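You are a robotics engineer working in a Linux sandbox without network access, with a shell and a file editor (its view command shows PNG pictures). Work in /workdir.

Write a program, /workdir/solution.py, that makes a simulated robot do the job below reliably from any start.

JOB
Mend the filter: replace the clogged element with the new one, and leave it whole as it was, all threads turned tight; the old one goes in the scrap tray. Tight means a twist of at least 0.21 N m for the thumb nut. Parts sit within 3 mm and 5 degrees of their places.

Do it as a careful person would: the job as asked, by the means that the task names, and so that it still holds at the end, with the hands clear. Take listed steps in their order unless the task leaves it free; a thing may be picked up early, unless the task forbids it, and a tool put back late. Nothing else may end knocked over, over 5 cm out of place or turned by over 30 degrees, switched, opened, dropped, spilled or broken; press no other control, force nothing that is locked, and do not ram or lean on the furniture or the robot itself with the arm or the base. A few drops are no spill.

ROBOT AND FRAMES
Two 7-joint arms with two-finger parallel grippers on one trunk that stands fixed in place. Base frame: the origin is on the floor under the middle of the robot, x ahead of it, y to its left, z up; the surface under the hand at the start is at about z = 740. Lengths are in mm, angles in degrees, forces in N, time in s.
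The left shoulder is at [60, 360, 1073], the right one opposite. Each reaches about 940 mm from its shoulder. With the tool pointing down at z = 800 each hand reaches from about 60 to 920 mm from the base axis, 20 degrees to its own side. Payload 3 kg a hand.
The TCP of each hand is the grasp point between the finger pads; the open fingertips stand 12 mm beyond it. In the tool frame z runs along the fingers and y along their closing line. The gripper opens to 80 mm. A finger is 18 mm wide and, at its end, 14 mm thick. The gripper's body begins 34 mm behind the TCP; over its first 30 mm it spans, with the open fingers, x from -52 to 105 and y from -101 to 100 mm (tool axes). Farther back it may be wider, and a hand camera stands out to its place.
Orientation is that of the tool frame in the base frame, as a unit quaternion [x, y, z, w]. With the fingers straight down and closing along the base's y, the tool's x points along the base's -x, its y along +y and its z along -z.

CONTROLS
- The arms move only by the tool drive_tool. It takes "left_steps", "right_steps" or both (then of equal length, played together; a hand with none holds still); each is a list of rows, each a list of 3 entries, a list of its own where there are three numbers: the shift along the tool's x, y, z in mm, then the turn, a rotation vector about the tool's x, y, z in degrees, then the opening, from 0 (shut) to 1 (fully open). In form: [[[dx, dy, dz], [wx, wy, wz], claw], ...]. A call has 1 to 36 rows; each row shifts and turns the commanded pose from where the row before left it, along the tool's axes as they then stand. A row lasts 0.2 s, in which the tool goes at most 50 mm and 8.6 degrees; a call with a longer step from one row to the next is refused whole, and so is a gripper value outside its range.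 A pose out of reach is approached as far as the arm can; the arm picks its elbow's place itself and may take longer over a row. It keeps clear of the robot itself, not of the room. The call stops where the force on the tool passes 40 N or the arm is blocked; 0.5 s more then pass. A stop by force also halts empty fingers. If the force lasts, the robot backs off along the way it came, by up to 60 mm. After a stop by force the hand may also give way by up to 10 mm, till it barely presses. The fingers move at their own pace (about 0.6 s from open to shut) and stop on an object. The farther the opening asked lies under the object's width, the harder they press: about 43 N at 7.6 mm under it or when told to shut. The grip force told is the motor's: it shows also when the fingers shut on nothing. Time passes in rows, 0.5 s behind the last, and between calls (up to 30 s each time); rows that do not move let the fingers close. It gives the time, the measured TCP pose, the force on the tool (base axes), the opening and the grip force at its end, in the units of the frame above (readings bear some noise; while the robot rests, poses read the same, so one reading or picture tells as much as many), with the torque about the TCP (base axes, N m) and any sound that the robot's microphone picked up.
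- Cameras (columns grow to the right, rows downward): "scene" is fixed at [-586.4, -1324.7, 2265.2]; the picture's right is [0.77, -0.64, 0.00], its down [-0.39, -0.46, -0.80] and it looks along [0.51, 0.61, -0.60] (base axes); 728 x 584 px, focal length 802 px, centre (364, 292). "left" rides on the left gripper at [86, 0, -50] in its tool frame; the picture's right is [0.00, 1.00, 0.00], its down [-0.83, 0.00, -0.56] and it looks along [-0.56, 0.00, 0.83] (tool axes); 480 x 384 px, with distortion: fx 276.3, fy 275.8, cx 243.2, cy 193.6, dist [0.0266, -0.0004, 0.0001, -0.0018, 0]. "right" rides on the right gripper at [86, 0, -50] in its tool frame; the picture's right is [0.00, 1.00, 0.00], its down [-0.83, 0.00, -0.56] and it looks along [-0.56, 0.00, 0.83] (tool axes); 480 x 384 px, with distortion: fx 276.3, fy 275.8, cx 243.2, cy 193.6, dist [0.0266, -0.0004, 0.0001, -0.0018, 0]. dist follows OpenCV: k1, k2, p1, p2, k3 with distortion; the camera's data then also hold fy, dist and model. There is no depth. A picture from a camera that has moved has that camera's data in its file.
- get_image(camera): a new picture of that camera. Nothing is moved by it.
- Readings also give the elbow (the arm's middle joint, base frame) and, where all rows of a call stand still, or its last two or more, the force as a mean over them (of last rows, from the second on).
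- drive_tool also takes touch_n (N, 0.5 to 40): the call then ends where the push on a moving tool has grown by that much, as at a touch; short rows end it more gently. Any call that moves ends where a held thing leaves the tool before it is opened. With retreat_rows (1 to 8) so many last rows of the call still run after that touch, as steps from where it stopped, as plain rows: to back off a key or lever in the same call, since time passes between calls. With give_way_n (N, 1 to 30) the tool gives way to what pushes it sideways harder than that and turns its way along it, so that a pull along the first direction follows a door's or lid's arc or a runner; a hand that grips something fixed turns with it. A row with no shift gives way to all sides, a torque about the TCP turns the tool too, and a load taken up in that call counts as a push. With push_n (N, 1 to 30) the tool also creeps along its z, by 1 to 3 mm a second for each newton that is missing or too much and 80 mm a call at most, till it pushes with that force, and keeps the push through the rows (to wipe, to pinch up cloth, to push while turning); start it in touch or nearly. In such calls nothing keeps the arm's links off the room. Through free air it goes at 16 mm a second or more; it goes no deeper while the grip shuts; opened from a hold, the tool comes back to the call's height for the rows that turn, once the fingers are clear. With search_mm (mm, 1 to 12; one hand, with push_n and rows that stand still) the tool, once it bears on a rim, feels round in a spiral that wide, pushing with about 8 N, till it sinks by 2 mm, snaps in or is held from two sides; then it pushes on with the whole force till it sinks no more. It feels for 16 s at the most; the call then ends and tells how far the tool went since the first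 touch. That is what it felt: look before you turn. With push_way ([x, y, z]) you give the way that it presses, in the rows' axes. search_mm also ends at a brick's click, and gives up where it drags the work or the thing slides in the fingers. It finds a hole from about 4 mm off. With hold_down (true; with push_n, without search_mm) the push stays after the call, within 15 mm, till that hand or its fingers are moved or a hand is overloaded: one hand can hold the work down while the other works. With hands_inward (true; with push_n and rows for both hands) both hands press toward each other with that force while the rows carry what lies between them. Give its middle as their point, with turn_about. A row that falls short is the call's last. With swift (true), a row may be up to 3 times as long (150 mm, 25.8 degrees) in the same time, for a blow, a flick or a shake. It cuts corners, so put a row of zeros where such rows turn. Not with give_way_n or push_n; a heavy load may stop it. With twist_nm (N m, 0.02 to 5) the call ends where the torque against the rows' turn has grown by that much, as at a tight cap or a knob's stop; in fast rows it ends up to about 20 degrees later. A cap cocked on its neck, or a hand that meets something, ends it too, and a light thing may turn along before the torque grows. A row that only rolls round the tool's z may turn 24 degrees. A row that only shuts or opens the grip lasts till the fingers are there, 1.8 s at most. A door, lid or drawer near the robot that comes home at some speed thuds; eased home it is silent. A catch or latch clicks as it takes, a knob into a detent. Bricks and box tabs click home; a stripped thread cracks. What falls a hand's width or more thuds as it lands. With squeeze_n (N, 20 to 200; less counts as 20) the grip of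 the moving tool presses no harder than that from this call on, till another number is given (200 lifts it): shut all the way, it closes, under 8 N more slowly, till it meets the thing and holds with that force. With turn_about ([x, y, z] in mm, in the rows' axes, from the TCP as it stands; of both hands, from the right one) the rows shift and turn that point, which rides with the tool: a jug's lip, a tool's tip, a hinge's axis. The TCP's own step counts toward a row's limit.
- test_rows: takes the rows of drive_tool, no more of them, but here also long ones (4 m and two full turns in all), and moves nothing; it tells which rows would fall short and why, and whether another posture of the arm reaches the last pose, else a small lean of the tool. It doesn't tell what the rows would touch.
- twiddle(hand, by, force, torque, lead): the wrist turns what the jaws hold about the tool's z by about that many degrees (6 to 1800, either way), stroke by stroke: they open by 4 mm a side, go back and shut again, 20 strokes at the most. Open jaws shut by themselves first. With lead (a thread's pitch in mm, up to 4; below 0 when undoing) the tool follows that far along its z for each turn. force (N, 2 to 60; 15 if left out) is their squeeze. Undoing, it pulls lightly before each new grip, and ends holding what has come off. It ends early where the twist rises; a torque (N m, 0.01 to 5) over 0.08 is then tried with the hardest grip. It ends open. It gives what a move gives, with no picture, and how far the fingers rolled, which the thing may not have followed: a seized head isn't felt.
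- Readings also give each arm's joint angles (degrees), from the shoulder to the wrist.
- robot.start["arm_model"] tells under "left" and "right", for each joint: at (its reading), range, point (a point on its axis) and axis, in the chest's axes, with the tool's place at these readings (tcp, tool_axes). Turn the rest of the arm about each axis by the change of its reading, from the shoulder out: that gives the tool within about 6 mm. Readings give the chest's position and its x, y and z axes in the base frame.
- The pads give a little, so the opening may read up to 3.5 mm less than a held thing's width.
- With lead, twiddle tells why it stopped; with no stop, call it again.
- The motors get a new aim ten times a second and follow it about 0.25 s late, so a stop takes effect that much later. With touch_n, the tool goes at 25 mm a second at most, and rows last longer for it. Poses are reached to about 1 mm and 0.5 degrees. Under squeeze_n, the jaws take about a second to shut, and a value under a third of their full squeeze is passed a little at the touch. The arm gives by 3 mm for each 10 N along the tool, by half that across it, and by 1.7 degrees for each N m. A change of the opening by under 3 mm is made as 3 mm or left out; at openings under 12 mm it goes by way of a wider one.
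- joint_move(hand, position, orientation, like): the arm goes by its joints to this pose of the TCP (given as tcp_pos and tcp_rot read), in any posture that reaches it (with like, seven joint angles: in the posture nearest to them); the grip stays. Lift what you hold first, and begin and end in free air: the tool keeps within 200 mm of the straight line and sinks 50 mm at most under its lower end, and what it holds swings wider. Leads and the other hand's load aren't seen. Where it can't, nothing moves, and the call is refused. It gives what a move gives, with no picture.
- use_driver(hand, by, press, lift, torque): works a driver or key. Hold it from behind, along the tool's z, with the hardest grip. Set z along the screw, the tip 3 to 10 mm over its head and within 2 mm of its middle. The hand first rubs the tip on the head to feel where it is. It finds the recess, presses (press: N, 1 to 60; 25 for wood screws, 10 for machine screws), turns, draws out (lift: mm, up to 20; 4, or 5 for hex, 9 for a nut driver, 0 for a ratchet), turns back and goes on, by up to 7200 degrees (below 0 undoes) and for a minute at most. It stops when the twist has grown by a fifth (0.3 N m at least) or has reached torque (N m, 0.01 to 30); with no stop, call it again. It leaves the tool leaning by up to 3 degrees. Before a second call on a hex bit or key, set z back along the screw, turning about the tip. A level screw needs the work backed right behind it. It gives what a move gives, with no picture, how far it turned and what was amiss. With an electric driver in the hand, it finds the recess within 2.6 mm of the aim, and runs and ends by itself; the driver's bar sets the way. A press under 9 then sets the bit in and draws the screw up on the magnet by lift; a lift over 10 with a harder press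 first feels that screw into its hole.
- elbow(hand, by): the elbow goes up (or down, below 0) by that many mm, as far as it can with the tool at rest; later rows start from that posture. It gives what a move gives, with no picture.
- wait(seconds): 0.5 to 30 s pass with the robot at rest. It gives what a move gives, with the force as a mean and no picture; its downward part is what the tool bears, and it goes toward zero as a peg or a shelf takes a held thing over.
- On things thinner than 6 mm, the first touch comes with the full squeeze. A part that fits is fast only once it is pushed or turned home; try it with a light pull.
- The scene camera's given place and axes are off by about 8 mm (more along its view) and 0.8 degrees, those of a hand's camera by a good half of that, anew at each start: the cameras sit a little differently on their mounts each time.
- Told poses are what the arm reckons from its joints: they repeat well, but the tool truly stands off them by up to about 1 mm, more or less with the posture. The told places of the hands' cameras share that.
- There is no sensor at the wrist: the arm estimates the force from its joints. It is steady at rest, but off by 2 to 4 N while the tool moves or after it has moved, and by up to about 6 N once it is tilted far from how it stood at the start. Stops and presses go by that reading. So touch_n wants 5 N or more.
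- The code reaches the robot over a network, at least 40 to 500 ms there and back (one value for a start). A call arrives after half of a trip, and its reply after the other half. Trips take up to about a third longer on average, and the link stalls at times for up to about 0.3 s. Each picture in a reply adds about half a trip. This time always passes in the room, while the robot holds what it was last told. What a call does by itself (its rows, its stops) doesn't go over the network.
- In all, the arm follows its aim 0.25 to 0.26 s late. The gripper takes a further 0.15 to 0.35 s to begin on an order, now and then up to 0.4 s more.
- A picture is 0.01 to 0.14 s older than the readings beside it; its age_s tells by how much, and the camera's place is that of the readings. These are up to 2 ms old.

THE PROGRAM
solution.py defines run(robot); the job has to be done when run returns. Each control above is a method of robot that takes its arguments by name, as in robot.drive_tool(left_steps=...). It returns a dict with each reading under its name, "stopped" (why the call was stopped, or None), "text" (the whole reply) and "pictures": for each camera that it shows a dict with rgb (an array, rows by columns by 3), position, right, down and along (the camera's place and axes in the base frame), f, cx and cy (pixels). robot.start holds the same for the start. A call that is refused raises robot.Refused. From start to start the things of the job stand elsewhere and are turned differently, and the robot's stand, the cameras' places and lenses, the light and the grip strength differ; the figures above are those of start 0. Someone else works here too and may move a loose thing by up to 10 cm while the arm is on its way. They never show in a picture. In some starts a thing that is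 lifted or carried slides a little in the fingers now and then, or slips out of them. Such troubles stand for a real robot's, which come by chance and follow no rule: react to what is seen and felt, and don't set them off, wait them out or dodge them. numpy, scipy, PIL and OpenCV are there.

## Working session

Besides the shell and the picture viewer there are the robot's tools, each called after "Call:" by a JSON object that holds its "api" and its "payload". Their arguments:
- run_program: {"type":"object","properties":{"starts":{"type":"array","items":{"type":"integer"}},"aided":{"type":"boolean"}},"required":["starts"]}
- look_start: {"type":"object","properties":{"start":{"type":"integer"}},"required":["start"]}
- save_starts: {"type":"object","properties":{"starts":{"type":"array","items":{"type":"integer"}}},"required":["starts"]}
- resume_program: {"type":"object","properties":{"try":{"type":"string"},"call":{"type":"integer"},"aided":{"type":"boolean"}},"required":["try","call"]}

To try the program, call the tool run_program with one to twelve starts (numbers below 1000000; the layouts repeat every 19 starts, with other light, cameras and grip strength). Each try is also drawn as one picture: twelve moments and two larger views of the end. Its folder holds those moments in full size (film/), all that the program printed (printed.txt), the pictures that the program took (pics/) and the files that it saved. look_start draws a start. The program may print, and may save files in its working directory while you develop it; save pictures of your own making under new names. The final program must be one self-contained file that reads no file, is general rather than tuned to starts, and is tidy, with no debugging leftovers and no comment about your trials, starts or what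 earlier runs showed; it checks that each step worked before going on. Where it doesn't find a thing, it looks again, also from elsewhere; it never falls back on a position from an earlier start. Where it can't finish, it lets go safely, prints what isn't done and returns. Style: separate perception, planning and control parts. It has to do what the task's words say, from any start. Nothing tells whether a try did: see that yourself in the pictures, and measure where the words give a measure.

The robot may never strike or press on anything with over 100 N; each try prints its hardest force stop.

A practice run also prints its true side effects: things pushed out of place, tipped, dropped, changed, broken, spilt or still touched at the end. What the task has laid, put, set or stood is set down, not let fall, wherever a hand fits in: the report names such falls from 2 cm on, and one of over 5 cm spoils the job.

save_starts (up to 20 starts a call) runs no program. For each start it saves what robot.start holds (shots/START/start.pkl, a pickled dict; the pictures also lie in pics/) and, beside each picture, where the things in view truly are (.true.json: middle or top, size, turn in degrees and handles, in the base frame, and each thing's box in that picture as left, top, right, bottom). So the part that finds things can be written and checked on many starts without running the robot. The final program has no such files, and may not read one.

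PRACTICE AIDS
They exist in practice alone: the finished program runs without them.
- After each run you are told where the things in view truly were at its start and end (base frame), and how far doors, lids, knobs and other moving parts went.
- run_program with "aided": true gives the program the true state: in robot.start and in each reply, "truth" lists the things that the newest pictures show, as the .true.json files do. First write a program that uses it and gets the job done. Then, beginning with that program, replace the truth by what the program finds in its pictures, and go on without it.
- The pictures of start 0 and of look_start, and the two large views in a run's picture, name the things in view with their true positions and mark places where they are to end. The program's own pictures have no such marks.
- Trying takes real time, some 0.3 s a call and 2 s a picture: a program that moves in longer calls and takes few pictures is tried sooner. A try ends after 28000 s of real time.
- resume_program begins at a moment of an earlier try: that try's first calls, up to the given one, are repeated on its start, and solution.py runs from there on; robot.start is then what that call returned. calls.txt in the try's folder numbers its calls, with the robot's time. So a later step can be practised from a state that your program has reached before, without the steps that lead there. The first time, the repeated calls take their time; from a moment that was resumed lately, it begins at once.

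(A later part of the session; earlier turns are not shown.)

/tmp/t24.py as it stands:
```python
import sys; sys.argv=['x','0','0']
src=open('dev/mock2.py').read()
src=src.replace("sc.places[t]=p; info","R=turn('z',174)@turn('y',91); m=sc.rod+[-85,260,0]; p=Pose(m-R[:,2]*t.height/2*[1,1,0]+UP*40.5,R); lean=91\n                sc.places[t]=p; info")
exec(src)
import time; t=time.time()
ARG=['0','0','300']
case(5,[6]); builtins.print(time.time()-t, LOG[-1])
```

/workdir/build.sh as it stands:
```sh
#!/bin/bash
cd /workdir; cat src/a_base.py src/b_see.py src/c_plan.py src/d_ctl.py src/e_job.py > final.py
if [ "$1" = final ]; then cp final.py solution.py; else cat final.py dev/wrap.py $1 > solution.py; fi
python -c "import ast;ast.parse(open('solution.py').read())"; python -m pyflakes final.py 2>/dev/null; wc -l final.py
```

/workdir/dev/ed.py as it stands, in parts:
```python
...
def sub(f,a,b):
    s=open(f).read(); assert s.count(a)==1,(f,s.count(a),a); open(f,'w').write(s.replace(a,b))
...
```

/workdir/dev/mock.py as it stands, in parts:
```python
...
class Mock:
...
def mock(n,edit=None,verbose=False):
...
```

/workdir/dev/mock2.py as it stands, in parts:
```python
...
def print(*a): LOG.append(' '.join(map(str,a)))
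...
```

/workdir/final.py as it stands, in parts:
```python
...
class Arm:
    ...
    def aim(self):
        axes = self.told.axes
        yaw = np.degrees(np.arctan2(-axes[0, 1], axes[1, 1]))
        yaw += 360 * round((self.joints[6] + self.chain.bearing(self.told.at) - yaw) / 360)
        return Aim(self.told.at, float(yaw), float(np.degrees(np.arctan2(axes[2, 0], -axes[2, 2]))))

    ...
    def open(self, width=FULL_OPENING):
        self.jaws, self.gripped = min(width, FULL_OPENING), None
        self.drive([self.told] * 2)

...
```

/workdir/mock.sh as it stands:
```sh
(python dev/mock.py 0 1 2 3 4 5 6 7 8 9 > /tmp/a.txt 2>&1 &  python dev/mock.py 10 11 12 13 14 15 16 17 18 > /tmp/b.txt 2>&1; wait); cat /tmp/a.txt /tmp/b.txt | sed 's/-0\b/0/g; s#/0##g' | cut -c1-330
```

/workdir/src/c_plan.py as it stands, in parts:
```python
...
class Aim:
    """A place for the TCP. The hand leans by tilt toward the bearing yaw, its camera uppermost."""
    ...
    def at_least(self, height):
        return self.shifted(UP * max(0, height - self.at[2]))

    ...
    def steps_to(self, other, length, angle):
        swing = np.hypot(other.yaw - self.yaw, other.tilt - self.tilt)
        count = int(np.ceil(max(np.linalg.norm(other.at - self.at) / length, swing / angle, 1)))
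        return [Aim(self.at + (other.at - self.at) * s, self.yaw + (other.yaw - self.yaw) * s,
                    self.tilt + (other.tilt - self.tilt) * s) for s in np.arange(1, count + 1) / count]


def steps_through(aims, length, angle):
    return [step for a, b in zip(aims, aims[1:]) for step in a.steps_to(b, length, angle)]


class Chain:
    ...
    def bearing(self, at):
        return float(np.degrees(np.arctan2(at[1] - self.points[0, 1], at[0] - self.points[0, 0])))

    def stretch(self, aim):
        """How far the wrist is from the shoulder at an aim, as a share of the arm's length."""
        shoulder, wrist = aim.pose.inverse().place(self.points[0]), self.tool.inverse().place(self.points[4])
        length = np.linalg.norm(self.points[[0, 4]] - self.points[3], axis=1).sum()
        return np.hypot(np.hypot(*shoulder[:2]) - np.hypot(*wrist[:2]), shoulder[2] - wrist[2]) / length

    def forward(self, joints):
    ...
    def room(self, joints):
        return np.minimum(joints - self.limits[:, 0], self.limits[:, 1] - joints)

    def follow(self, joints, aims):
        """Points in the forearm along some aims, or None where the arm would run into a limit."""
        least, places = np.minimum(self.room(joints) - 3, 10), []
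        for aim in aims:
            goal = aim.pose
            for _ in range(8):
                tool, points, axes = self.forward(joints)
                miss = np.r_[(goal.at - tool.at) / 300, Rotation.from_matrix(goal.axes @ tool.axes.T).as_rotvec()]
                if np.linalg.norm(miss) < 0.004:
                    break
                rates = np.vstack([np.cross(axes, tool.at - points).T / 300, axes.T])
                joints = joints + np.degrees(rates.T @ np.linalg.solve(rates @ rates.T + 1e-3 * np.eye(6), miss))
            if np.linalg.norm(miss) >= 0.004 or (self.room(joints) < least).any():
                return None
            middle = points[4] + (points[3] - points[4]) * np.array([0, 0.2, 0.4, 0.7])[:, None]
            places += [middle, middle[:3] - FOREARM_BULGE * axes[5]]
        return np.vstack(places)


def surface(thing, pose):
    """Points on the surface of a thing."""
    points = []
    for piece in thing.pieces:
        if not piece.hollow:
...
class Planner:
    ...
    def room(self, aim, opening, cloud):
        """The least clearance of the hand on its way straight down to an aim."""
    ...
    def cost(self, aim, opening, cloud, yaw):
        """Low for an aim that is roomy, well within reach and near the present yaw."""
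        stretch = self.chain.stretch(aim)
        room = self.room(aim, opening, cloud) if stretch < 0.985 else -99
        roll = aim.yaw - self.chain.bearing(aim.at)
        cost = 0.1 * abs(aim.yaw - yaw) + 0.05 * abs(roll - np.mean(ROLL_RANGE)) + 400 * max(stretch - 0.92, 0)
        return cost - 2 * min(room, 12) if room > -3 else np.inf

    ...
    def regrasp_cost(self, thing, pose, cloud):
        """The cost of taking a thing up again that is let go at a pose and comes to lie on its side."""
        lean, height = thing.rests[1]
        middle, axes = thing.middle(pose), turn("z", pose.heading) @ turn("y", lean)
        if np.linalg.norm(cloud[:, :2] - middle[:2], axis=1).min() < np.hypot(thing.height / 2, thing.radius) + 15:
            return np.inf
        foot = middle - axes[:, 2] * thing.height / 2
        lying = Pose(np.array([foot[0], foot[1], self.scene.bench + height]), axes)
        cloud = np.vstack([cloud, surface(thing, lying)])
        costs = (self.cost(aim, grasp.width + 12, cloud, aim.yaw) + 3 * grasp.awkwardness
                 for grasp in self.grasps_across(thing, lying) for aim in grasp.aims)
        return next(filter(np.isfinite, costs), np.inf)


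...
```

```bash
cd /workdir; cat > /tmp/t.py <<'EOF'
import sys; sys.argv=['x']
exec(open('dev/mock.py').read().split("if __name__")[0])
r=Mock(18); ch=r.ch['left']; print(ch.limits.tolist(), ch.rest, ch.points.round())
rest=Aim(ch.tool.at,0,0)
def ik(aim):
    joints=ch.rest.copy()
    for a in steps_through([rest,aim.at_least(1100),aim],40,10):
        goal=a.pose
        for _ in range(8):
            tool,points,axes=ch.forward(joints)
            miss=np.r_[(goal.at-tool.at)/300,Rotation.from_matrix(goal.axes@tool.axes.T).as_rotvec()]
            J=np.vstack([np.cross(axes,tool.at-points).T/300,axes.T]); joints=joints+np.degrees(J.T@np.linalg.solve(J@J.T+1e-3*np.eye(6),miss))
    return joints
for at in ([377,394,770],[315,160,790],[450,200,770],[600,100,770]):
  for roll in (25,-45,-90,-157):
    for tilt in (-35,-15,20,45,65):
        a=Aim(np.array(at,float),ch.bearing(at)+roll,tilt); q=ik(a)
        print(at,roll,tilt,'%.2f'%ch.stretch(a),q.round(),'%.0f'%ch.room(q).min(), 'BAD' if ch.room(q).min()<10 else '')
EOF
python /tmp/t.py
```

```text
[[-164.0, 164.0], [-99.0, 99.0], [-164.0, 164.0], [6.0, 174.0], [-164.0, 164.0], [-33.0, 179.0], [-209.0, 119.0]] [ 15.  -7.   6. 120.   1.  67.  20.] [[  60.  360. 1073.]
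 [  60.  360. 1073.]
 [  24.  369. 1387.]
 [ 101.  341. 1396.]
 [ 462.  207. 1320.]
 [ 462.  207. 1320.]
 [ 545.  177. 1213.]]
[377, 394, 770] 25 -35 0.30 [-116.  -55.  133.  173.   -5.  -52.   72.] -19 BAD
[377, 394, 770] 25 -15 0.31 [-142.  -25.  138.  172.  -21.  -26.   52.] 2 BAD
[377, 394, 770] 25 20 0.43 [  4.  15. -10. 156.  22.  30.   4.] 18 
[377, 394, 770] 25 45 0.56 [ -0.  26. -11. 139.  20.  62.   2.] 35 
[377, 394, 770] 25 65 0.66 [ -3.  38. -11. 124.  20.  85.  -0.] 50 
[377, 394, 770] -45 -35 0.30 [  92.  -48. -128.  173.    2.  -29.  -89.] 1 BAD
[377, 394, 770] -45 -15 0.32 [ 122.  -24. -134.  171.   16.  -18.  -71.] 3 BAD
[377, 394, 770] -45 20 0.42 [  8.  14. -11. 158. -25.  26. -18.] 16 
[377, 394, 770] -45 45 0.53 [ 10.  23.  -5. 143. -26.  56. -11.] 31 
[377, 394, 770] -45 65 0.62 [ 11.  35.  -1. 129. -27.  79.  -8.] 45 
[377, 394, 770] -90 -35 0.39 [  91.  -34. -122.  162.   11.   15. -126.] 12 
[377, 394, 770] -90 -15 0.35 [ 118.  -20. -133.  166.   12.    3. -113.] 8 BAD
[377, 394, 770] -90 20 0.36 [  7.  13. -13. 160. -67.  18. -24.] 14 
[377, 394, 770] -90 45 0.41 [ 12.  19.  -3. 153. -66.  47. -11.] 21 
[377, 394, 770] -90 65 0.48 [ 16.  29.   3. 145. -63.  69.  -5.] 29 
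[377, 394, 770] -157 -35 0.51 [  40.   30.  -45.  144.   40.   58. -193.] 16 
[377, 394, 770] -157 -15 0.41 [  44.   20.  -42.  156.   45.   30. -193.] 16 
[377, 394, 770] -157 20 0.30 [   3.   16.  -11.  152. -151.    8.   -8.] 13 
[377, 394, 770] -157 45 0.30 [  37.   16.  -30.  164. -150.   39.    9.] 10 BAD
[377, 394, 770] -157 65 0.30 [  46.   27.  -23.  167. -135.   65.   18.] 7 BAD
[315, 160, 790] 25 -35 0.29 [-77. -43. 136. 175.   1. -49.  59.] -16 BAD
[315, 160, 790] 25 -15 0.30 [-104.  -16.  148.  173.   -1.  -20.   34.] 1 BAD
[315, 160, 790] 25 20 0.43 [ 23.  11.  13. 156.  10.  32.  13.] 18 
[315, 160, 790] 25 45 0.56 [ 22.  22.   9. 139.  11.  62.  10.] 35 
[315, 160, 790] 25 65 0.66 [ 21.  35.   8. 125.  11.  84.   9.] 49 
[315, 160, 790] -45 -35 0.29 [ 128.  -51. -114.  173.   24.  -27. -105.] 1 BAD
[315, 160, 790] -45 -15 0.31 [ 105.   18.  -54.  160.  102.   22. -130.] 14 
[315, 160, 790] -45 20 0.42 [ 26.  10.  13. 157. -32.  32. -14.] 17 
[315, 160, 790] -45 45 0.53 [ 31.  22.  17. 142. -33.  63.  -6.] 32 
[315, 160, 790] -45 65 0.62 [ 35.  34.  18. 129. -34.  86.  -2.] 45 
[315, 160, 790] -90 -35 0.38 [  77.   17.  -47.  156.   74.   49. -166.] 18 
[315, 160, 790] -90 -15 0.35 [  68.   10.  -26.  161.   66.   21. -149.] 13 
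[315, 160, 790] -90 20 0.36 [ 21.   9.  17. 160. -66.  25. -27.] 14 
[315, 160, 790] -90 45 0.41 [ 30.  16.  23. 154. -69.  54. -12.] 20 
[315, 160, 790] -90 65 0.47 [ 37.  28.  25. 146. -68.  79.  -4.] 28 
[315, 160, 790] -157 -35 0.51 [  56.   18.  -21.  145.   22.   54. -179.] 29 
[315, 160, 790] -157 -15 0.41 [  57.   10.  -17.  159.   20.   27. -175.] 15 
[315, 160, 790] -157 20 0.29 [ -79.  -33.  118.  172.  -34.  -32. -114.] 1 BAD
[315, 160, 790] -157 45 0.29 [-52. -75. 127. 175.  -7. -58. -85.] -25 BAD
[315, 160, 790] -157 65 0.29 [  53.   18.    4.  171. -140.   72.    5.] 3 BAD
[450, 200, 770] 25 -35 0.41 [-94. -53. 126. 159. -17. -40.  73.] -7 BAD
[450, 200, 770] 25 -15 0.43 [  7.  23.   5. 143. -98.   6. 111.] 8 BAD
[450, 200, 770] 25 20 0.57 [ 15.  23.   5. 138.   9.  38.  14.] 36 
[450, 200, 770] 25 45 0.70 [ 14.  35.   3. 118.  13.  70.  10.] 56 
[450, 200, 770] 25 65 0.80 [ 13.  48.   2. 101.  14.  94.  10.] 51 
[450, 200, 770] -45 -35 0.42 [ 151.  -32. -134.  141.  119.    8. -177.] 13 
[450, 200, 770] -45 -15 0.45 [  34.   22.   -4.  145.   84.   11. -120.] 29 
[450, 200, 770] -45 20 0.55 [ 21.  23.   4. 139. -26.  36. -19.] 35 
[450, 200, 770] -45 45 0.66 [ 23.  33.   8. 123. -31.  68. -12.] 51 
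[450, 200, 770] -45 65 0.75 [ 26.  45.  10. 108. -34.  92.  -9.] 54 
[450, 200, 770] -90 -35 0.51 [  41.   26.  -27.  139.   71.   50. -159.] 35 
[450, 200, 770] -90 -15 0.49 [  33.   21.   -9.  145.   54.   23. -140.] 29 
[450, 200, 770] -90 20 0.49 [ 22.  21.   1. 144. -55.  25. -37.] 30 
[450, 200, 770] -90 45 0.53 [ 25.  27.  10. 137. -67.  54. -19.] 37 
[450, 200, 770] -90 65 0.59 [ 30.  36.  13. 130. -69.  77. -12.] 44 
[450, 200, 770] -157 -35 0.65 [  34.   31.  -15.  126.   22.   60. -178.] 31 
[450, 200, 770] -157 -15 0.55 [  33.   23.  -11.  140.   19.   33. -173.] 34 
[450, 200, 770] -157 20 0.42 [  16.   23.   -1.  140. -120.    6.  -45.] 34 
[450, 200, 770] -157 45 0.41 [  14.   21.   10.  150. -146.   38.  -12.] 18 
[450, 200, 770] -157 65 0.41 [  32.   26.    2.  155. -146.   66.   -0.] 18 
[600, 100, 770] 25 -35 0.63 [  18.   37.    4.  116. -113.   15.  130.] -11 BAD
[600, 100, 770] 25 -15 0.67 [ 25.  36.  -2. 122. -30.  10.  52.] 43 
[600, 100, 770] 25 20 0.81 [18. 44.  6. 98.  4. 57. 20.] 55 
[600, 100, 770] 25 45 0.94 [17. 62.  5. 67. 10. 94. 18.] 37 
[600, 100, 770] 25 65 1.03 [  8.  81.  25.  41.  -1. 122.  27.] 18 
[600, 100, 770] -45 -35 0.65 [  20.   37.    6.  117.   87.   21. -129.] 54 
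[600, 100, 770] -45 -15 0.68 [ 17.  36.   9. 121.  22.  14. -68.] 47 
[600, 100, 770] -45 20 0.80 [ 22.  43.   7. 101. -23.  54. -26.] 56 
[600, 100, 770] -45 45 0.90 [ 27.  57.  10.  77. -32.  88. -22.] 42 
[600, 100, 770] -45 65 0.98 [ 34.  76.   8.  47. -40. 116. -28.] 23 
[600, 100, 770] -90 -35 0.75 [  18.   41.    0.  107.   49.   49. -136.] 58 
[600, 100, 770] -90 -15 0.73 [  18.   38.    6.  113.   21.   32. -112.] 61 
[600, 100, 770] -90 20 0.73 [ 24.  38.   5. 111. -39.  38. -55.] 61 
[600, 100, 770] -90 45 0.76 [ 28.  44.   9. 103. -61.  62. -36.] 55 
[600, 100, 770] -90 65 0.80 [ 33.  52.  10.  96. -70.  82. -30.] 47 
[600, 100, 770] -157 -35 0.89 [  20.   53.    3.   81.    9.   80. -165.] 44 
[600, 100, 770] -157 -15 0.79 [  19.   42.    5.  103.    2.   50. -160.] 49 
[600, 100, 770] -157 20 0.65 [  30.   37.   -9.  123.  -41.    3. -118.] 36 
[600, 100, 770] -157 45 0.62 [  16.   37.   10.  118. -133.   26.  -33.] 31 
[600, 100, 770] -157 65 0.62 [  21.   38.   10.  125. -147.   53.  -16.] 17 
```

```bash
cd /workdir && cp src_025/c_plan.py src/c_plan.py && cat > /tmp/e.py <<'EOF'
exec(open('dev/ed.py').read())
sub(C,'''        return np.vstack(places)

''','''        return np.vstack(places)

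    def reaches(self, aim):
        """Whether the arm gets from its rest to an aim if nothing is in the way."""
        return self.follow(self.rest, Aim(self.tool.at, 0).steps_to(aim, 80, 20)) is not None

''')
sub(C,'''        costs = (self.cost(aim, grasp.width + 12, cloud, aim.yaw) + 3 * grasp.awkwardness
                 for grasp in grasps for aim in grasp.aims)
        return next(filter(np.isfinite, costs), np.inf)
''','''        for grasp in grasps:
            for aim in grasp.aims:
                cost = self.cost(aim, grasp.width + 12, cloud, aim.yaw)
                if np.isfinite(cost) and self.chain.reaches(aim):
                    return cost + 3 * grasp.awkwardness
        return np.inf
''')
sub(C,"if stretch < 0.985 else -99","if 0.33 < stretch < 0.985 else -99")
EOF
python /tmp/e.py && ./build.sh && python /tmp/t24.py; (timeout 450 python dev/mock2.py 56 80 > /tmp/m2a.txt &  timeout 450 python dev/mock2.py 21 45 > /tmp/m2b.txt; wait); cat /tmp/m2a.txt /tmp/m2b.txt | cut -c1-170
```

```text
1618 final.py
5 OK (6, 'cover', [-85.0, 260.0], 91, 174) carries 9 18s | [] shoves 2 
17.720475912094116 5 ok [ 460. -100.] rows 816 286 room 9 jm 3 18s xxxxxxxxx 1 thu<39/0 >-60,120@25/0 cov<25/0 >-20,220@11/0 ret<25/0 >20,340@-59/0 clo<-45/45 >-10,-160@-101/45 new<-101/45 >-0,0@-115/45 ret<-129/-0 >0,0@-87/0 @@ SH[-45.0, 260.0] SH[-25.0, 295.0] cov<-160/20 >105,401@-157/-66 L5 cov<-157/-0 >-0,-0@-115/0 thu<-59/-0 >0,-0@-170/0 thu<-171/-0
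56 OK (2, 'retainer', [-76.0, -48.0], 126, 129) carries 11 18s | [] shoves 0  
57 OK (0, 'thumb nut', [-58.0, 91.0], 90, -57) carries 9 8s | [] shoves 0 
58 OK (4, 'new element', [-23.0, 182.0], 90, -168) carries 9 7s | [] shoves 0 
59 OK (6, 'cover', [105.0, 65.0], 91, -80) carries 9 8s | [] shoves 1 
60 OK (1, 'cover', [-122.0, 128.0], 91, -6) carries 8 6s | [] shoves 1 
61 OK (3, 'clogged element', [-105.0, -81.0], 90, -119) carries 8 6s | [] shoves 0 
62 OK (3, 'clogged element', [55.0, 140.0], 90, 158) carries 8 6s | [] shoves 0 
63 OK (3, 'clogged element', [-127.0, 117.0], 90, 138) carries 8 4s | [] shoves 0 
64 OK (4, 'new element', [-71.0, 155.0], 90, 24) carries 10 66s | [] shoves 0 
65 OK (1, 'cover', [115.0, 7.0], 91, -39) carries 8 7s | [] shoves 3 
66 OK (7, 'thumb nut', [-84.0, -84.0], 90, 26) carries 10 8s | [] shoves 0 
67 OK (6, 'cover', [-40.0, 130.0], 0, 0) carries 8 5s | [] shoves 0 
68 OK (3, 'clogged element', [-1.0, -183.0], 0, 0) carries 7 4s | [] shoves 0 
69 OK (0, 'thumb nut', [-51.0, -178.0], 90, -77) carries 9 6s | [] shoves 0 
70 OK (5, 'retainer', [61.0, 77.0], 0, 0) carries 11 22s | ['er: blocked by the new element'] shoves 0  
71 OK (7, 'thumb nut', [-55.0, -62.0], 90, -86) carries 16 19s | ['e retainer and the new element'] shoves 0  
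72 OK (7, 'thumb nut', [114.0, 100.0], 90, 83) carries 10 8s | [] shoves 0 
73 OK (6, 'cover', [-74.0, 146.0], 0, 0) carries 8 10s | [] shoves 0 
74 OK (1, 'cover', [-90.0, 72.0], 0, 0) carries 7 4s | [] shoves 0 
75 OK (5, 'retainer', [98.0, -160.0], 126, -120) carries 10 9s | [] shoves 0 
76 OK (4, 'new element', [-108.0, 47.0], 90, -108) carries 9 5s | [] shoves 0 
77 OK (0, 'thumb nut', [-50.0, 85.0], 90, 88) carries 9 6s | [] shoves 0 
78 OK (5, 'retainer', [2.0, 151.0], 126, -54) carries 10 7s | [] shoves 0 
79 OK (0, 'thumb nut', [111.0, 84.0], 0, 0) carries 7 4s | [] shoves 0 
21 OK (2, 'retainer', [119.0, 74.0], 126, -104) carries 9 12s | [] shoves 1 
22 OK (6, 'cover', [-124.0, -54.0], 91, -73) carries 9 5s | [] shoves 0 
23 FAIL (0, 'thumb nut', [108.0, 94.0], 90, 46) carries 0 365s | [] shoves 6 4 FAIL unreachable [460. 100.] rows 120 0 room 12 jm 1 365s  
24 OK (3, 'clogged element', [-5.0, 144.0], 0, 0) carries 8 5s | [] shoves 0 
25 OK (4, 'new element', [95.0, 111.0], 90, 135) carries 9 5s | [] shoves 0 
26 OK (6, 'cover', [133.0, -76.0], 0, 0) carries 8 5s | [] shoves 0 
27 OK (0, 'thumb nut', [-81.0, 162.0], 90, 44) carries 8 4s | [] shoves 0 
```

```bash
cd /workdir && bash mock.sh 2>&1 | cut -c1-60; ./build.sh dev/drop.py
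```

```text
0 ok [410.   0.] rows 615 250 room 12 jm 1 6s xxxxxxxxx 1 th
1 ok [410.  50.] rows 667 278 room 11 jm 1 5s xxxxxxxxx 1 th
2 ok [560.  50.] rows 655 257 room 13 jm 2 4s xxxxxxxxx 1 th
3 ok [460.   0.] rows 653 268 room 21 jm 1 5s xxxxxxxxx 1 th
4 ok [460. 100.] rows 670 263 room 11 jm 1 6s xxxxxxxxx 1 th
5 ok [ 460. -100.] rows 634 258 room 24 jm 1 5s xxxxxxxxx 1 
6 ok [610.   0.] rows 661 257 room 32 jm 2 4s xxxxxxxxx 1 th
7 ok [410.   0.] rows 650 262 room 14 jm 2 5s xxxxxxxxx 1 th
8 ok [710.   0.] rows 669 260 room 27 jm 1 4s xxxxxxxxx 1 th
9 ok [460. -50.] rows 645 261 room 16 jm 1 4s xxxxxxxxx 1 th
10 ok [460.   0.] rows 625 249 room 23 jm 1 5s xxxxxxxxx 1 t
11 ok [410.  50.] rows 644 261 room 11 jm 1 5s xxxxxxxxx 1 t
12 ok [760.  50.] rows 668 259 room 13 jm 1 4s -x-x-xxxx 1 t
13 ok [760.  50.] rows 661 267 room 23 jm 2 5s -x-x-xxxx 1 t
14 ok [410.   0.] rows 663 267 room 13 jm 2 8s xxxxxxxxx 1 t
15 ok [410. -50.] rows 647 260 room 21 jm 1 5s xxxxxxxxx 1 t
16 ok [410.   0.] rows 651 263 room 16 jm 1 5s xxxxxxxxx 1 t
17 ok [510. -50.] rows 662 262 room 26 jm 2 4s xxxxxxxxx 1 t
18 ok [410. -50.] rows 638 258 room 17 jm 1 5s xxxxxxxxx 1 t
1618 final.py
```

Call:
{"api": "run_program", "payload": {"starts": [100,101,102,103,104,105,106,107,108,109,110,111], "aided": true}}

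```text
start 100: the program ran to its end; ended at 647 s after 192 calls; force stops 0; side effects: none; picture: runs/026_start100/film.png
truly, at the start (base frame, mm): new element middle [330.0, -128.0, 785.0], turned -5.0 degrees; element retainer middle [460.0, -100.0, 877.0], turned -90.0 degrees; filter cover middle [460.0, -100.0, 850.0], turned -90.0 degrees; thumb nut middle [460.0, -100.0, 918.0], turned -90.0 degrees; clogged element middle [460.0, -100.0, 832.0], turned -90.0 degrees; scrap tray top [450.0, -260.0, 754.0], turned -90.0 degrees; leaflet middle [672.0, -50.0, 883.0], turned -88.0 degrees; scrap tray middle [450.0, -260.0, 767.0], turned -90.0 degrees
truly, at the end (base frame, mm): new element middle [460.0, -99.0, 832.0], turned -20.0 degrees; element retainer middle [461.0, -100.0, 877.0], turned -90.0 degrees; filter cover middle [461.0, -100.0, 850.0], turned -104.0 degrees; thumb nut middle [460.0, -100.0, 918.0], turned 44.0 degrees; clogged element middle [448.0, -263.0, 789.0], turned -41.0 degrees; scrap tray top [450.0, -260.0, 754.0], turned -90.0 degrees; leaflet middle [672.0, -50.0, 883.0], turned -88.0 degrees; scrap tray middle [450.0, -260.0, 767.0], turned -90.0 degrees
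The filter is mended, and the clogged element is in the scrap tray.

start 101: the program ran to its end; ended at 795 s after 271 calls; force stops 0; side effects: vf clogged on the floor; vf clogged was dropped, not set down; picture: runs/026_start101/film.png
truly, at the start (base frame, mm): new element middle [650.0, 144.0, 785.0], turned -121.0 degrees; element retainer middle [610.0, 0.0, 877.0], turned -90.0 degrees; filter cover middle [610.0, 0.0, 850.0], turned -90.0 degrees; thumb nut middle [610.0, 0.0, 918.0], turned -90.0 degrees; clogged element middle [610.0, 0.0, 832.0], turned -90.0 degrees; scrap tray top [600.0, -160.0, 754.0], turned -90.0 degrees; scrap tray middle [600.0, -160.0, 767.0], turned -90.0 degrees
truly, at the end (base frame, mm): new element middle [650.0, 144.0, 785.0], turned -121.0 degrees; element retainer middle [551.0, 199.0, 760.0], turned -160.0 degrees; filter cover middle [548.0, 321.0, 810.0], turned -87.0 degrees; thumb nut middle [550.0, 113.0, 758.0], turned -108.0 degrees
Stopped: the clogged element is lost. Not done: clogged element in the scrap tray, new element on the filter, retainer on the filter, cover on the filter, thumb nut screwed tight.

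start 102: the program ran to its end; ended at 929 s after 345 calls; force stops 0; side effects: none; picture: runs/026_start102/film.png
truly, at the start (base frame, mm): new element middle [402.0, 114.0, 785.0], turned -8.0 degrees; element retainer middle [410.0, 0.0, 877.0], turned -90.0 degrees; filter cover middle [410.0, 0.0, 850.0], turned -90.0 degrees; thumb nut middle [410.0, 0.0, 918.0], turned -90.0 degrees; clogged element middle [410.0, 0.0, 832.0], turned -90.0 degrees; scrap tray top [400.0, -160.0, 754.0], turned -90.0 degrees; leaflet middle [705.0, 20.0, 883.0], turned -83.0 degrees; scrap tray middle [400.0, -160.0, 767.0], turned -90.0 degrees
truly, at the end (base frame, mm): new element middle [410.0, 0.0, 832.0], turned -140.0 degrees; element retainer middle [410.0, 0.0, 877.0], turned 126.0 degrees; filter cover middle [410.0, 1.0, 850.0], turned -105.0 degrees; thumb nut middle [410.0, 0.0, 918.0], turned 177.0 degrees; clogged element middle [401.0, -163.0, 789.0], turned -87.0 degrees; scrap tray top [400.0, -160.0, 754.0], turned -90.0 degrees; scrap tray middle [400.0, -160.0, 767.0], turned -90.0 degrees; leaflet middle [705.0, 20.0, 883.0], turned -83.0 degrees
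The filter is mended, and the clogged element is in the scrap tray.

start 103: the program ran to its end; ended at 1017 s after 379 calls; force stops 0; side effects: vf bowl was dropped, not set down; picture: runs/026_start103/film.png
truly, at the start (base frame, mm): new element middle [740.0, 143.0, 785.0], turned 110.0 degrees; element retainer middle [710.0, 0.0, 877.0], turned -90.0 degrees; filter cover middle [710.0, 0.0, 850.0], turned -90.0 degrees; thumb nut middle [710.0, 0.0, 918.0], turned -90.0 degrees; clogged element middle [710.0, 0.0, 832.0], turned -90.0 degrees; scrap tray top [700.0, -160.0, 754.0], turned -90.0 degrees; scrap tray middle [700.0, -160.0, 767.0], turned -90.0 degrees
truly, at the end (base frame, mm): new element middle [711.0, 0.0, 832.0], turned 129.0 degrees; element retainer middle [710.0, 0.0, 877.0], turned -70.0 degrees; filter cover middle [711.0, 0.0, 850.0], turned 145.0 degrees; thumb nut middle [710.0, 0.0, 918.0], turned 11.0 degrees; clogged element middle [703.0, -158.0, 789.0], turned -2.0 degrees; scrap tray top [700.0, -160.0, 754.0], turned -90.0 degrees; scrap tray middle [700.0, -160.0, 767.0], turned -90.0 degrees; leaflet middle [1000.0, 102.0, 883.0], turned -79.0 degrees
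The filter is mended, and the clogged element is in the scrap tray.

start 104: the program ran to its end; ended at 874 s after 313 calls; force stops 0; side effects: vf clogged was dropped, not set down; picture: runs/026_start104/film.png
truly, at the start (base frame, mm): new element middle [439.0, 105.0, 785.0], turned 144.0 degrees; element retainer middle [460.0, -50.0, 877.0], turned -90.0 degrees; filter cover middle [460.0, -50.0, 850.0], turned -90.0 degrees; thumb nut middle [460.0, -50.0, 918.0], turned -90.0 degrees; clogged element middle [460.0, -50.0, 832.0], turned -90.0 degrees; scrap tray top [450.0, -210.0, 754.0], turned -90.0 degrees; leaflet middle [687.0, 76.0, 883.0], turned -85.0 degrees; scrap tray middle [450.0, -210.0, 767.0], turned -90.0 degrees
truly, at the end (base frame, mm): new element middle [461.0, -49.0, 832.0], turned 148.0 degrees; element retainer middle [460.0, -49.0, 877.0], turned -141.0 degrees; filter cover middle [461.0, -49.0, 850.0], turned -70.0 degrees; thumb nut middle [460.0, -50.0, 918.0], turned -98.0 degrees; clogged element middle [459.0, -220.0, 781.0], turned -90.0 degrees; scrap tray top [450.0, -210.0, 754.0], turned -90.0 degrees; leaflet middle [687.0, 76.0, 883.0], turned -85.0 degrees; scrap tray middle [450.0, -210.0, 767.0], turned -90.0 degrees
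The filter is mended, and the clogged element is in the scrap tray.

start 105: the program ran to its end; ended at 762 s after 237 calls; force stops 0; side effects: vf clogged was dropped, not set down; picture: runs/026_start105/film.png
truly, at the start (base frame, mm): new element middle [346.0, 157.0, 785.0], turned -159.0 degrees; element retainer middle [460.0, 0.0, 877.0], turned -90.0 degrees; filter cover middle [460.0, 0.0, 850.0], turned -90.0 degrees; thumb nut middle [460.0, 0.0, 918.0], turned -90.0 degrees; clogged element middle [460.0, 0.0, 832.0], turned -90.0 degrees; scrap tray top [450.0, -160.0, 754.0], turned -90.0 degrees; leaflet middle [763.0, 38.0, 883.0], turned -97.0 degrees; scrap tray middle [450.0, -160.0, 767.0], turned -90.0 degrees
truly, at the end (base frame, mm): new element middle [461.0, 0.0, 832.0], turned -159.0 degrees; element retainer middle [460.0, 1.0, 877.0], turned 154.0 degrees; filter cover middle [460.0, -1.0, 850.0], turned -90.0 degrees; thumb nut middle [460.0, 0.0, 918.0], turned -86.0 degrees; clogged element middle [453.0, -161.0, 789.0], turned -88.0 degrees; scrap tray top [450.0, -160.0, 754.0], turned -90.0 degrees; scrap tray middle [450.0, -160.0, 767.0], turned -90.0 degrees; leaflet middle [763.0, 38.0, 883.0], turned -97.0 degrees
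The filter is mended, and the clogged element is in the scrap tray.

start 106: the program ran to its end; ended at 935 s after 310 calls; force stops 0; side effects: none; picture: runs/026_start106/film.png
truly, at the start (base frame, mm): new element middle [400.0, 169.0, 785.0], turned 89.0 degrees; element retainer middle [410.0, 50.0, 877.0], turned -90.0 degrees; filter cover middle [410.0, 50.0, 850.0], turned -90.0 degrees; thumb nut middle [410.0, 50.0, 918.0], turned -90.0 degrees; clogged element middle [410.0, 50.0, 832.0], turned -90.0 degrees; scrap tray top [400.0, -110.0, 754.0], turned -90.0 degrees; leaflet middle [670.0, 103.0, 883.0], turned -106.0 degrees; scrap tray middle [400.0, -110.0, 767.0], turned -90.0 degrees
truly, at the end (base frame, mm): new element middle [409.0, 50.0, 832.0], turned -66.0 degrees; element retainer middle [409.0, 50.0, 877.0], turned -87.0 degrees; filter cover middle [410.0, 50.0, 850.0], turned -73.0 degrees; thumb nut middle [410.0, 50.0, 918.0], turned -57.0 degrees; clogged element middle [402.0, -110.0, 789.0], turned -112.0 degrees; scrap tray top [400.0, -110.0, 754.0], turned -90.0 degrees; scrap tray middle [400.0, -110.0, 767.0], turned -90.0 degrees; leaflet middle [670.0, 103.0, 883.0], turned -106.0 degrees
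The filter is mended, and the clogged element is in the scrap tray.

start 107: the program ran to its end; ended at 984 s after 347 calls; force stops 0; side effects: scrap tray was pushed out of place; vf clogged was dropped, not set down; picture: runs/026_start107/film.png
truly, at the start (base frame, mm): new element middle [785.0, 174.0, 785.0], turned 121.0 degrees; element retainer middle [760.0, 50.0, 877.0], turned -90.0 degrees; filter cover middle [760.0, 50.0, 850.0], turned -90.0 degrees; thumb nut middle [760.0, 50.0, 918.0], turned -90.0 degrees; clogged element middle [760.0, 50.0, 832.0], turned -90.0 degrees; scrap tray top [750.0, -110.0, 754.0], turned -90.0 degrees
truly, at the end (base frame, mm): new element middle [760.0, 49.0, 832.0], turned 114.0 degrees; element retainer middle [760.0, 51.0, 877.0], turned 114.0 degrees; filter cover middle [759.0, 50.0, 850.0], turned -98.0 degrees; thumb nut middle [760.0, 50.0, 918.0], turned -129.0 degrees; leaflet middle [1048.0, 62.0, 883.0], turned -106.0 degrees
The filter is mended, and the clogged element is in the scrap tray.

start 108: the program ran to its end; ended at 1262 s after 554 calls; force stops 0; side effects: none; picture: runs/026_start108/film.png
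truly, at the start (base frame, mm): new element middle [683.0, 144.0, 785.0], turned -4.0 degrees; element retainer middle [760.0, 50.0, 877.0], turned -90.0 degrees; filter cover middle [760.0, 50.0, 850.0], turned -90.0 degrees; thumb nut middle [760.0, 50.0, 918.0], turned -90.0 degrees; clogged element middle [760.0, 50.0, 832.0], turned -90.0 degrees; scrap tray top [750.0, -110.0, 754.0], turned -90.0 degrees; scrap tray middle [750.0, -110.0, 767.0], turned -90.0 degrees
truly, at the end (base frame, mm): new element middle [683.0, 144.0, 785.0], turned -4.0 degrees; element retainer middle [759.0, 211.0, 760.0], turned -31.0 degrees; filter cover middle [741.0, 351.0, 810.0], turned -95.0 degrees; thumb nut middle [698.0, 250.0, 758.0], turned -62.0 degrees; clogged element middle [705.0, 488.0, 777.0], turned -25.0 degrees; scrap tray top [750.0, -110.0, 754.0], turned -90.0 degrees
Stopped: the clogged element couldn't be put in the scrap tray. Not done: clogged element in the scrap tray, new element on the filter, retainer on the filter, cover on the filter, thumb nut screwed tight.

start 109: the program ran to its end; ended at 1197 s after 465 calls; force stops 0; side effects: vf clogged was dropped, not set down; picture: runs/026_start109/film.png
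truly, at the start (base frame, mm): new element middle [401.0, 97.0, 785.0], turned 51.0 degrees; element retainer middle [410.0, 0.0, 877.0], turned -90.0 degrees; filter cover middle [410.0, 0.0, 850.0], turned -90.0 degrees; thumb nut middle [410.0, 0.0, 918.0], turned -90.0 degrees; clogged element middle [410.0, 0.0, 832.0], turned -90.0 degrees; scrap tray top [400.0, -160.0, 754.0], turned -90.0 degrees; leaflet middle [680.0, 70.0, 883.0], turned -81.0 degrees
truly, at the end (base frame, mm): new element middle [410.0, 0.0, 832.0], turned -33.0 degrees; element retainer middle [411.0, 0.0, 877.0], turned -75.0 degrees; filter cover middle [410.0, 1.0, 850.0], turned -131.0 degrees; thumb nut middle [410.0, 0.0, 918.0], turned 78.0 degrees; clogged element middle [394.0, -160.0, 781.0], turned 2.0 degrees; scrap tray middle [400.0, -161.0, 767.0], turned -90.0 degrees; leaflet middle [680.0, 70.0, 883.0], turned -81.0 degrees
The filter is mended, and the clogged element is in the scrap tray.

start 110: the program ran to its end; ended at 856 s after 299 calls; force stops 0; side effects: vf clogged was dropped, not set down; picture: runs/026_start110/film.png
truly, at the start (base frame, mm): new element middle [383.0, 134.0, 785.0], turned -13.0 degrees; element retainer middle [410.0, -50.0, 877.0], turned -90.0 degrees; filter cover middle [410.0, -50.0, 850.0], turned -90.0 degrees; thumb nut middle [410.0, -50.0, 918.0], turned -90.0 degrees; clogged element middle [410.0, -50.0, 832.0], turned -90.0 degrees; scrap tray top [400.0, -210.0, 754.0], turned -90.0 degrees; leaflet middle [709.0, -5.0, 883.0], turned -78.0 degrees; scrap tray middle [400.0, -210.0, 767.0], turned -90.0 degrees
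truly, at the end (base frame, mm): new element middle [411.0, -50.0, 832.0], turned -7.0 degrees; element retainer middle [410.0, -49.0, 877.0], turned -124.0 degrees; filter cover middle [410.0, -50.0, 850.0], turned -98.0 degrees; thumb nut middle [410.0, -50.0, 918.0], turned -89.0 degrees; clogged element middle [403.0, -213.0, 789.0], turned -68.0 degrees; scrap tray top [400.0, -210.0, 754.0], turned -90.0 degrees; scrap tray middle [400.0, -210.0, 767.0], turned -90.0 degrees; leaflet middle [709.0, -5.0, 883.0], turned -78.0 degrees
The filter is mended, and the clogged element is in the scrap tray.

start 111: the program ran to its end; ended at 900 s after 321 calls; force stops 0; side effects: none; picture: runs/026_start111/film.png
truly, at the start (base frame, mm): new element middle [289.0, 106.0, 785.0], turned 14.0 degrees; element retainer middle [410.0, 0.0, 877.0], turned -90.0 degrees; filter cover middle [410.0, 0.0, 850.0], turned -90.0 degrees; thumb nut middle [410.0, 0.0, 918.0], turned -90.0 degrees; clogged element middle [410.0, 0.0, 832.0], turned -90.0 degrees; scrap tray top [400.0, -160.0, 754.0], turned -90.0 degrees; leaflet middle [651.0, 93.0, 883.0], turned -90.0 degrees
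truly, at the end (base frame, mm): new element middle [410.0, 0.0, 832.0], turned 16.0 degrees; element retainer middle [410.0, 1.0, 877.0], turned -59.0 degrees; filter cover middle [410.0, 1.0, 850.0], turned -43.0 degrees; thumb nut middle [410.0, 0.0, 918.0], turned -52.0 degrees; clogged element middle [400.0, -162.0, 789.0], turned 41.0 degrees; scrap tray top [400.0, -163.0, 754.0], turned -90.0 degrees; scrap tray middle [400.0, -163.0, 767.0], turned -90.0 degrees; leaflet middle [664.0, 91.0, 883.0], turned -92.0 degrees
The filter is mended, and the clogged element is in the scrap tray.
```

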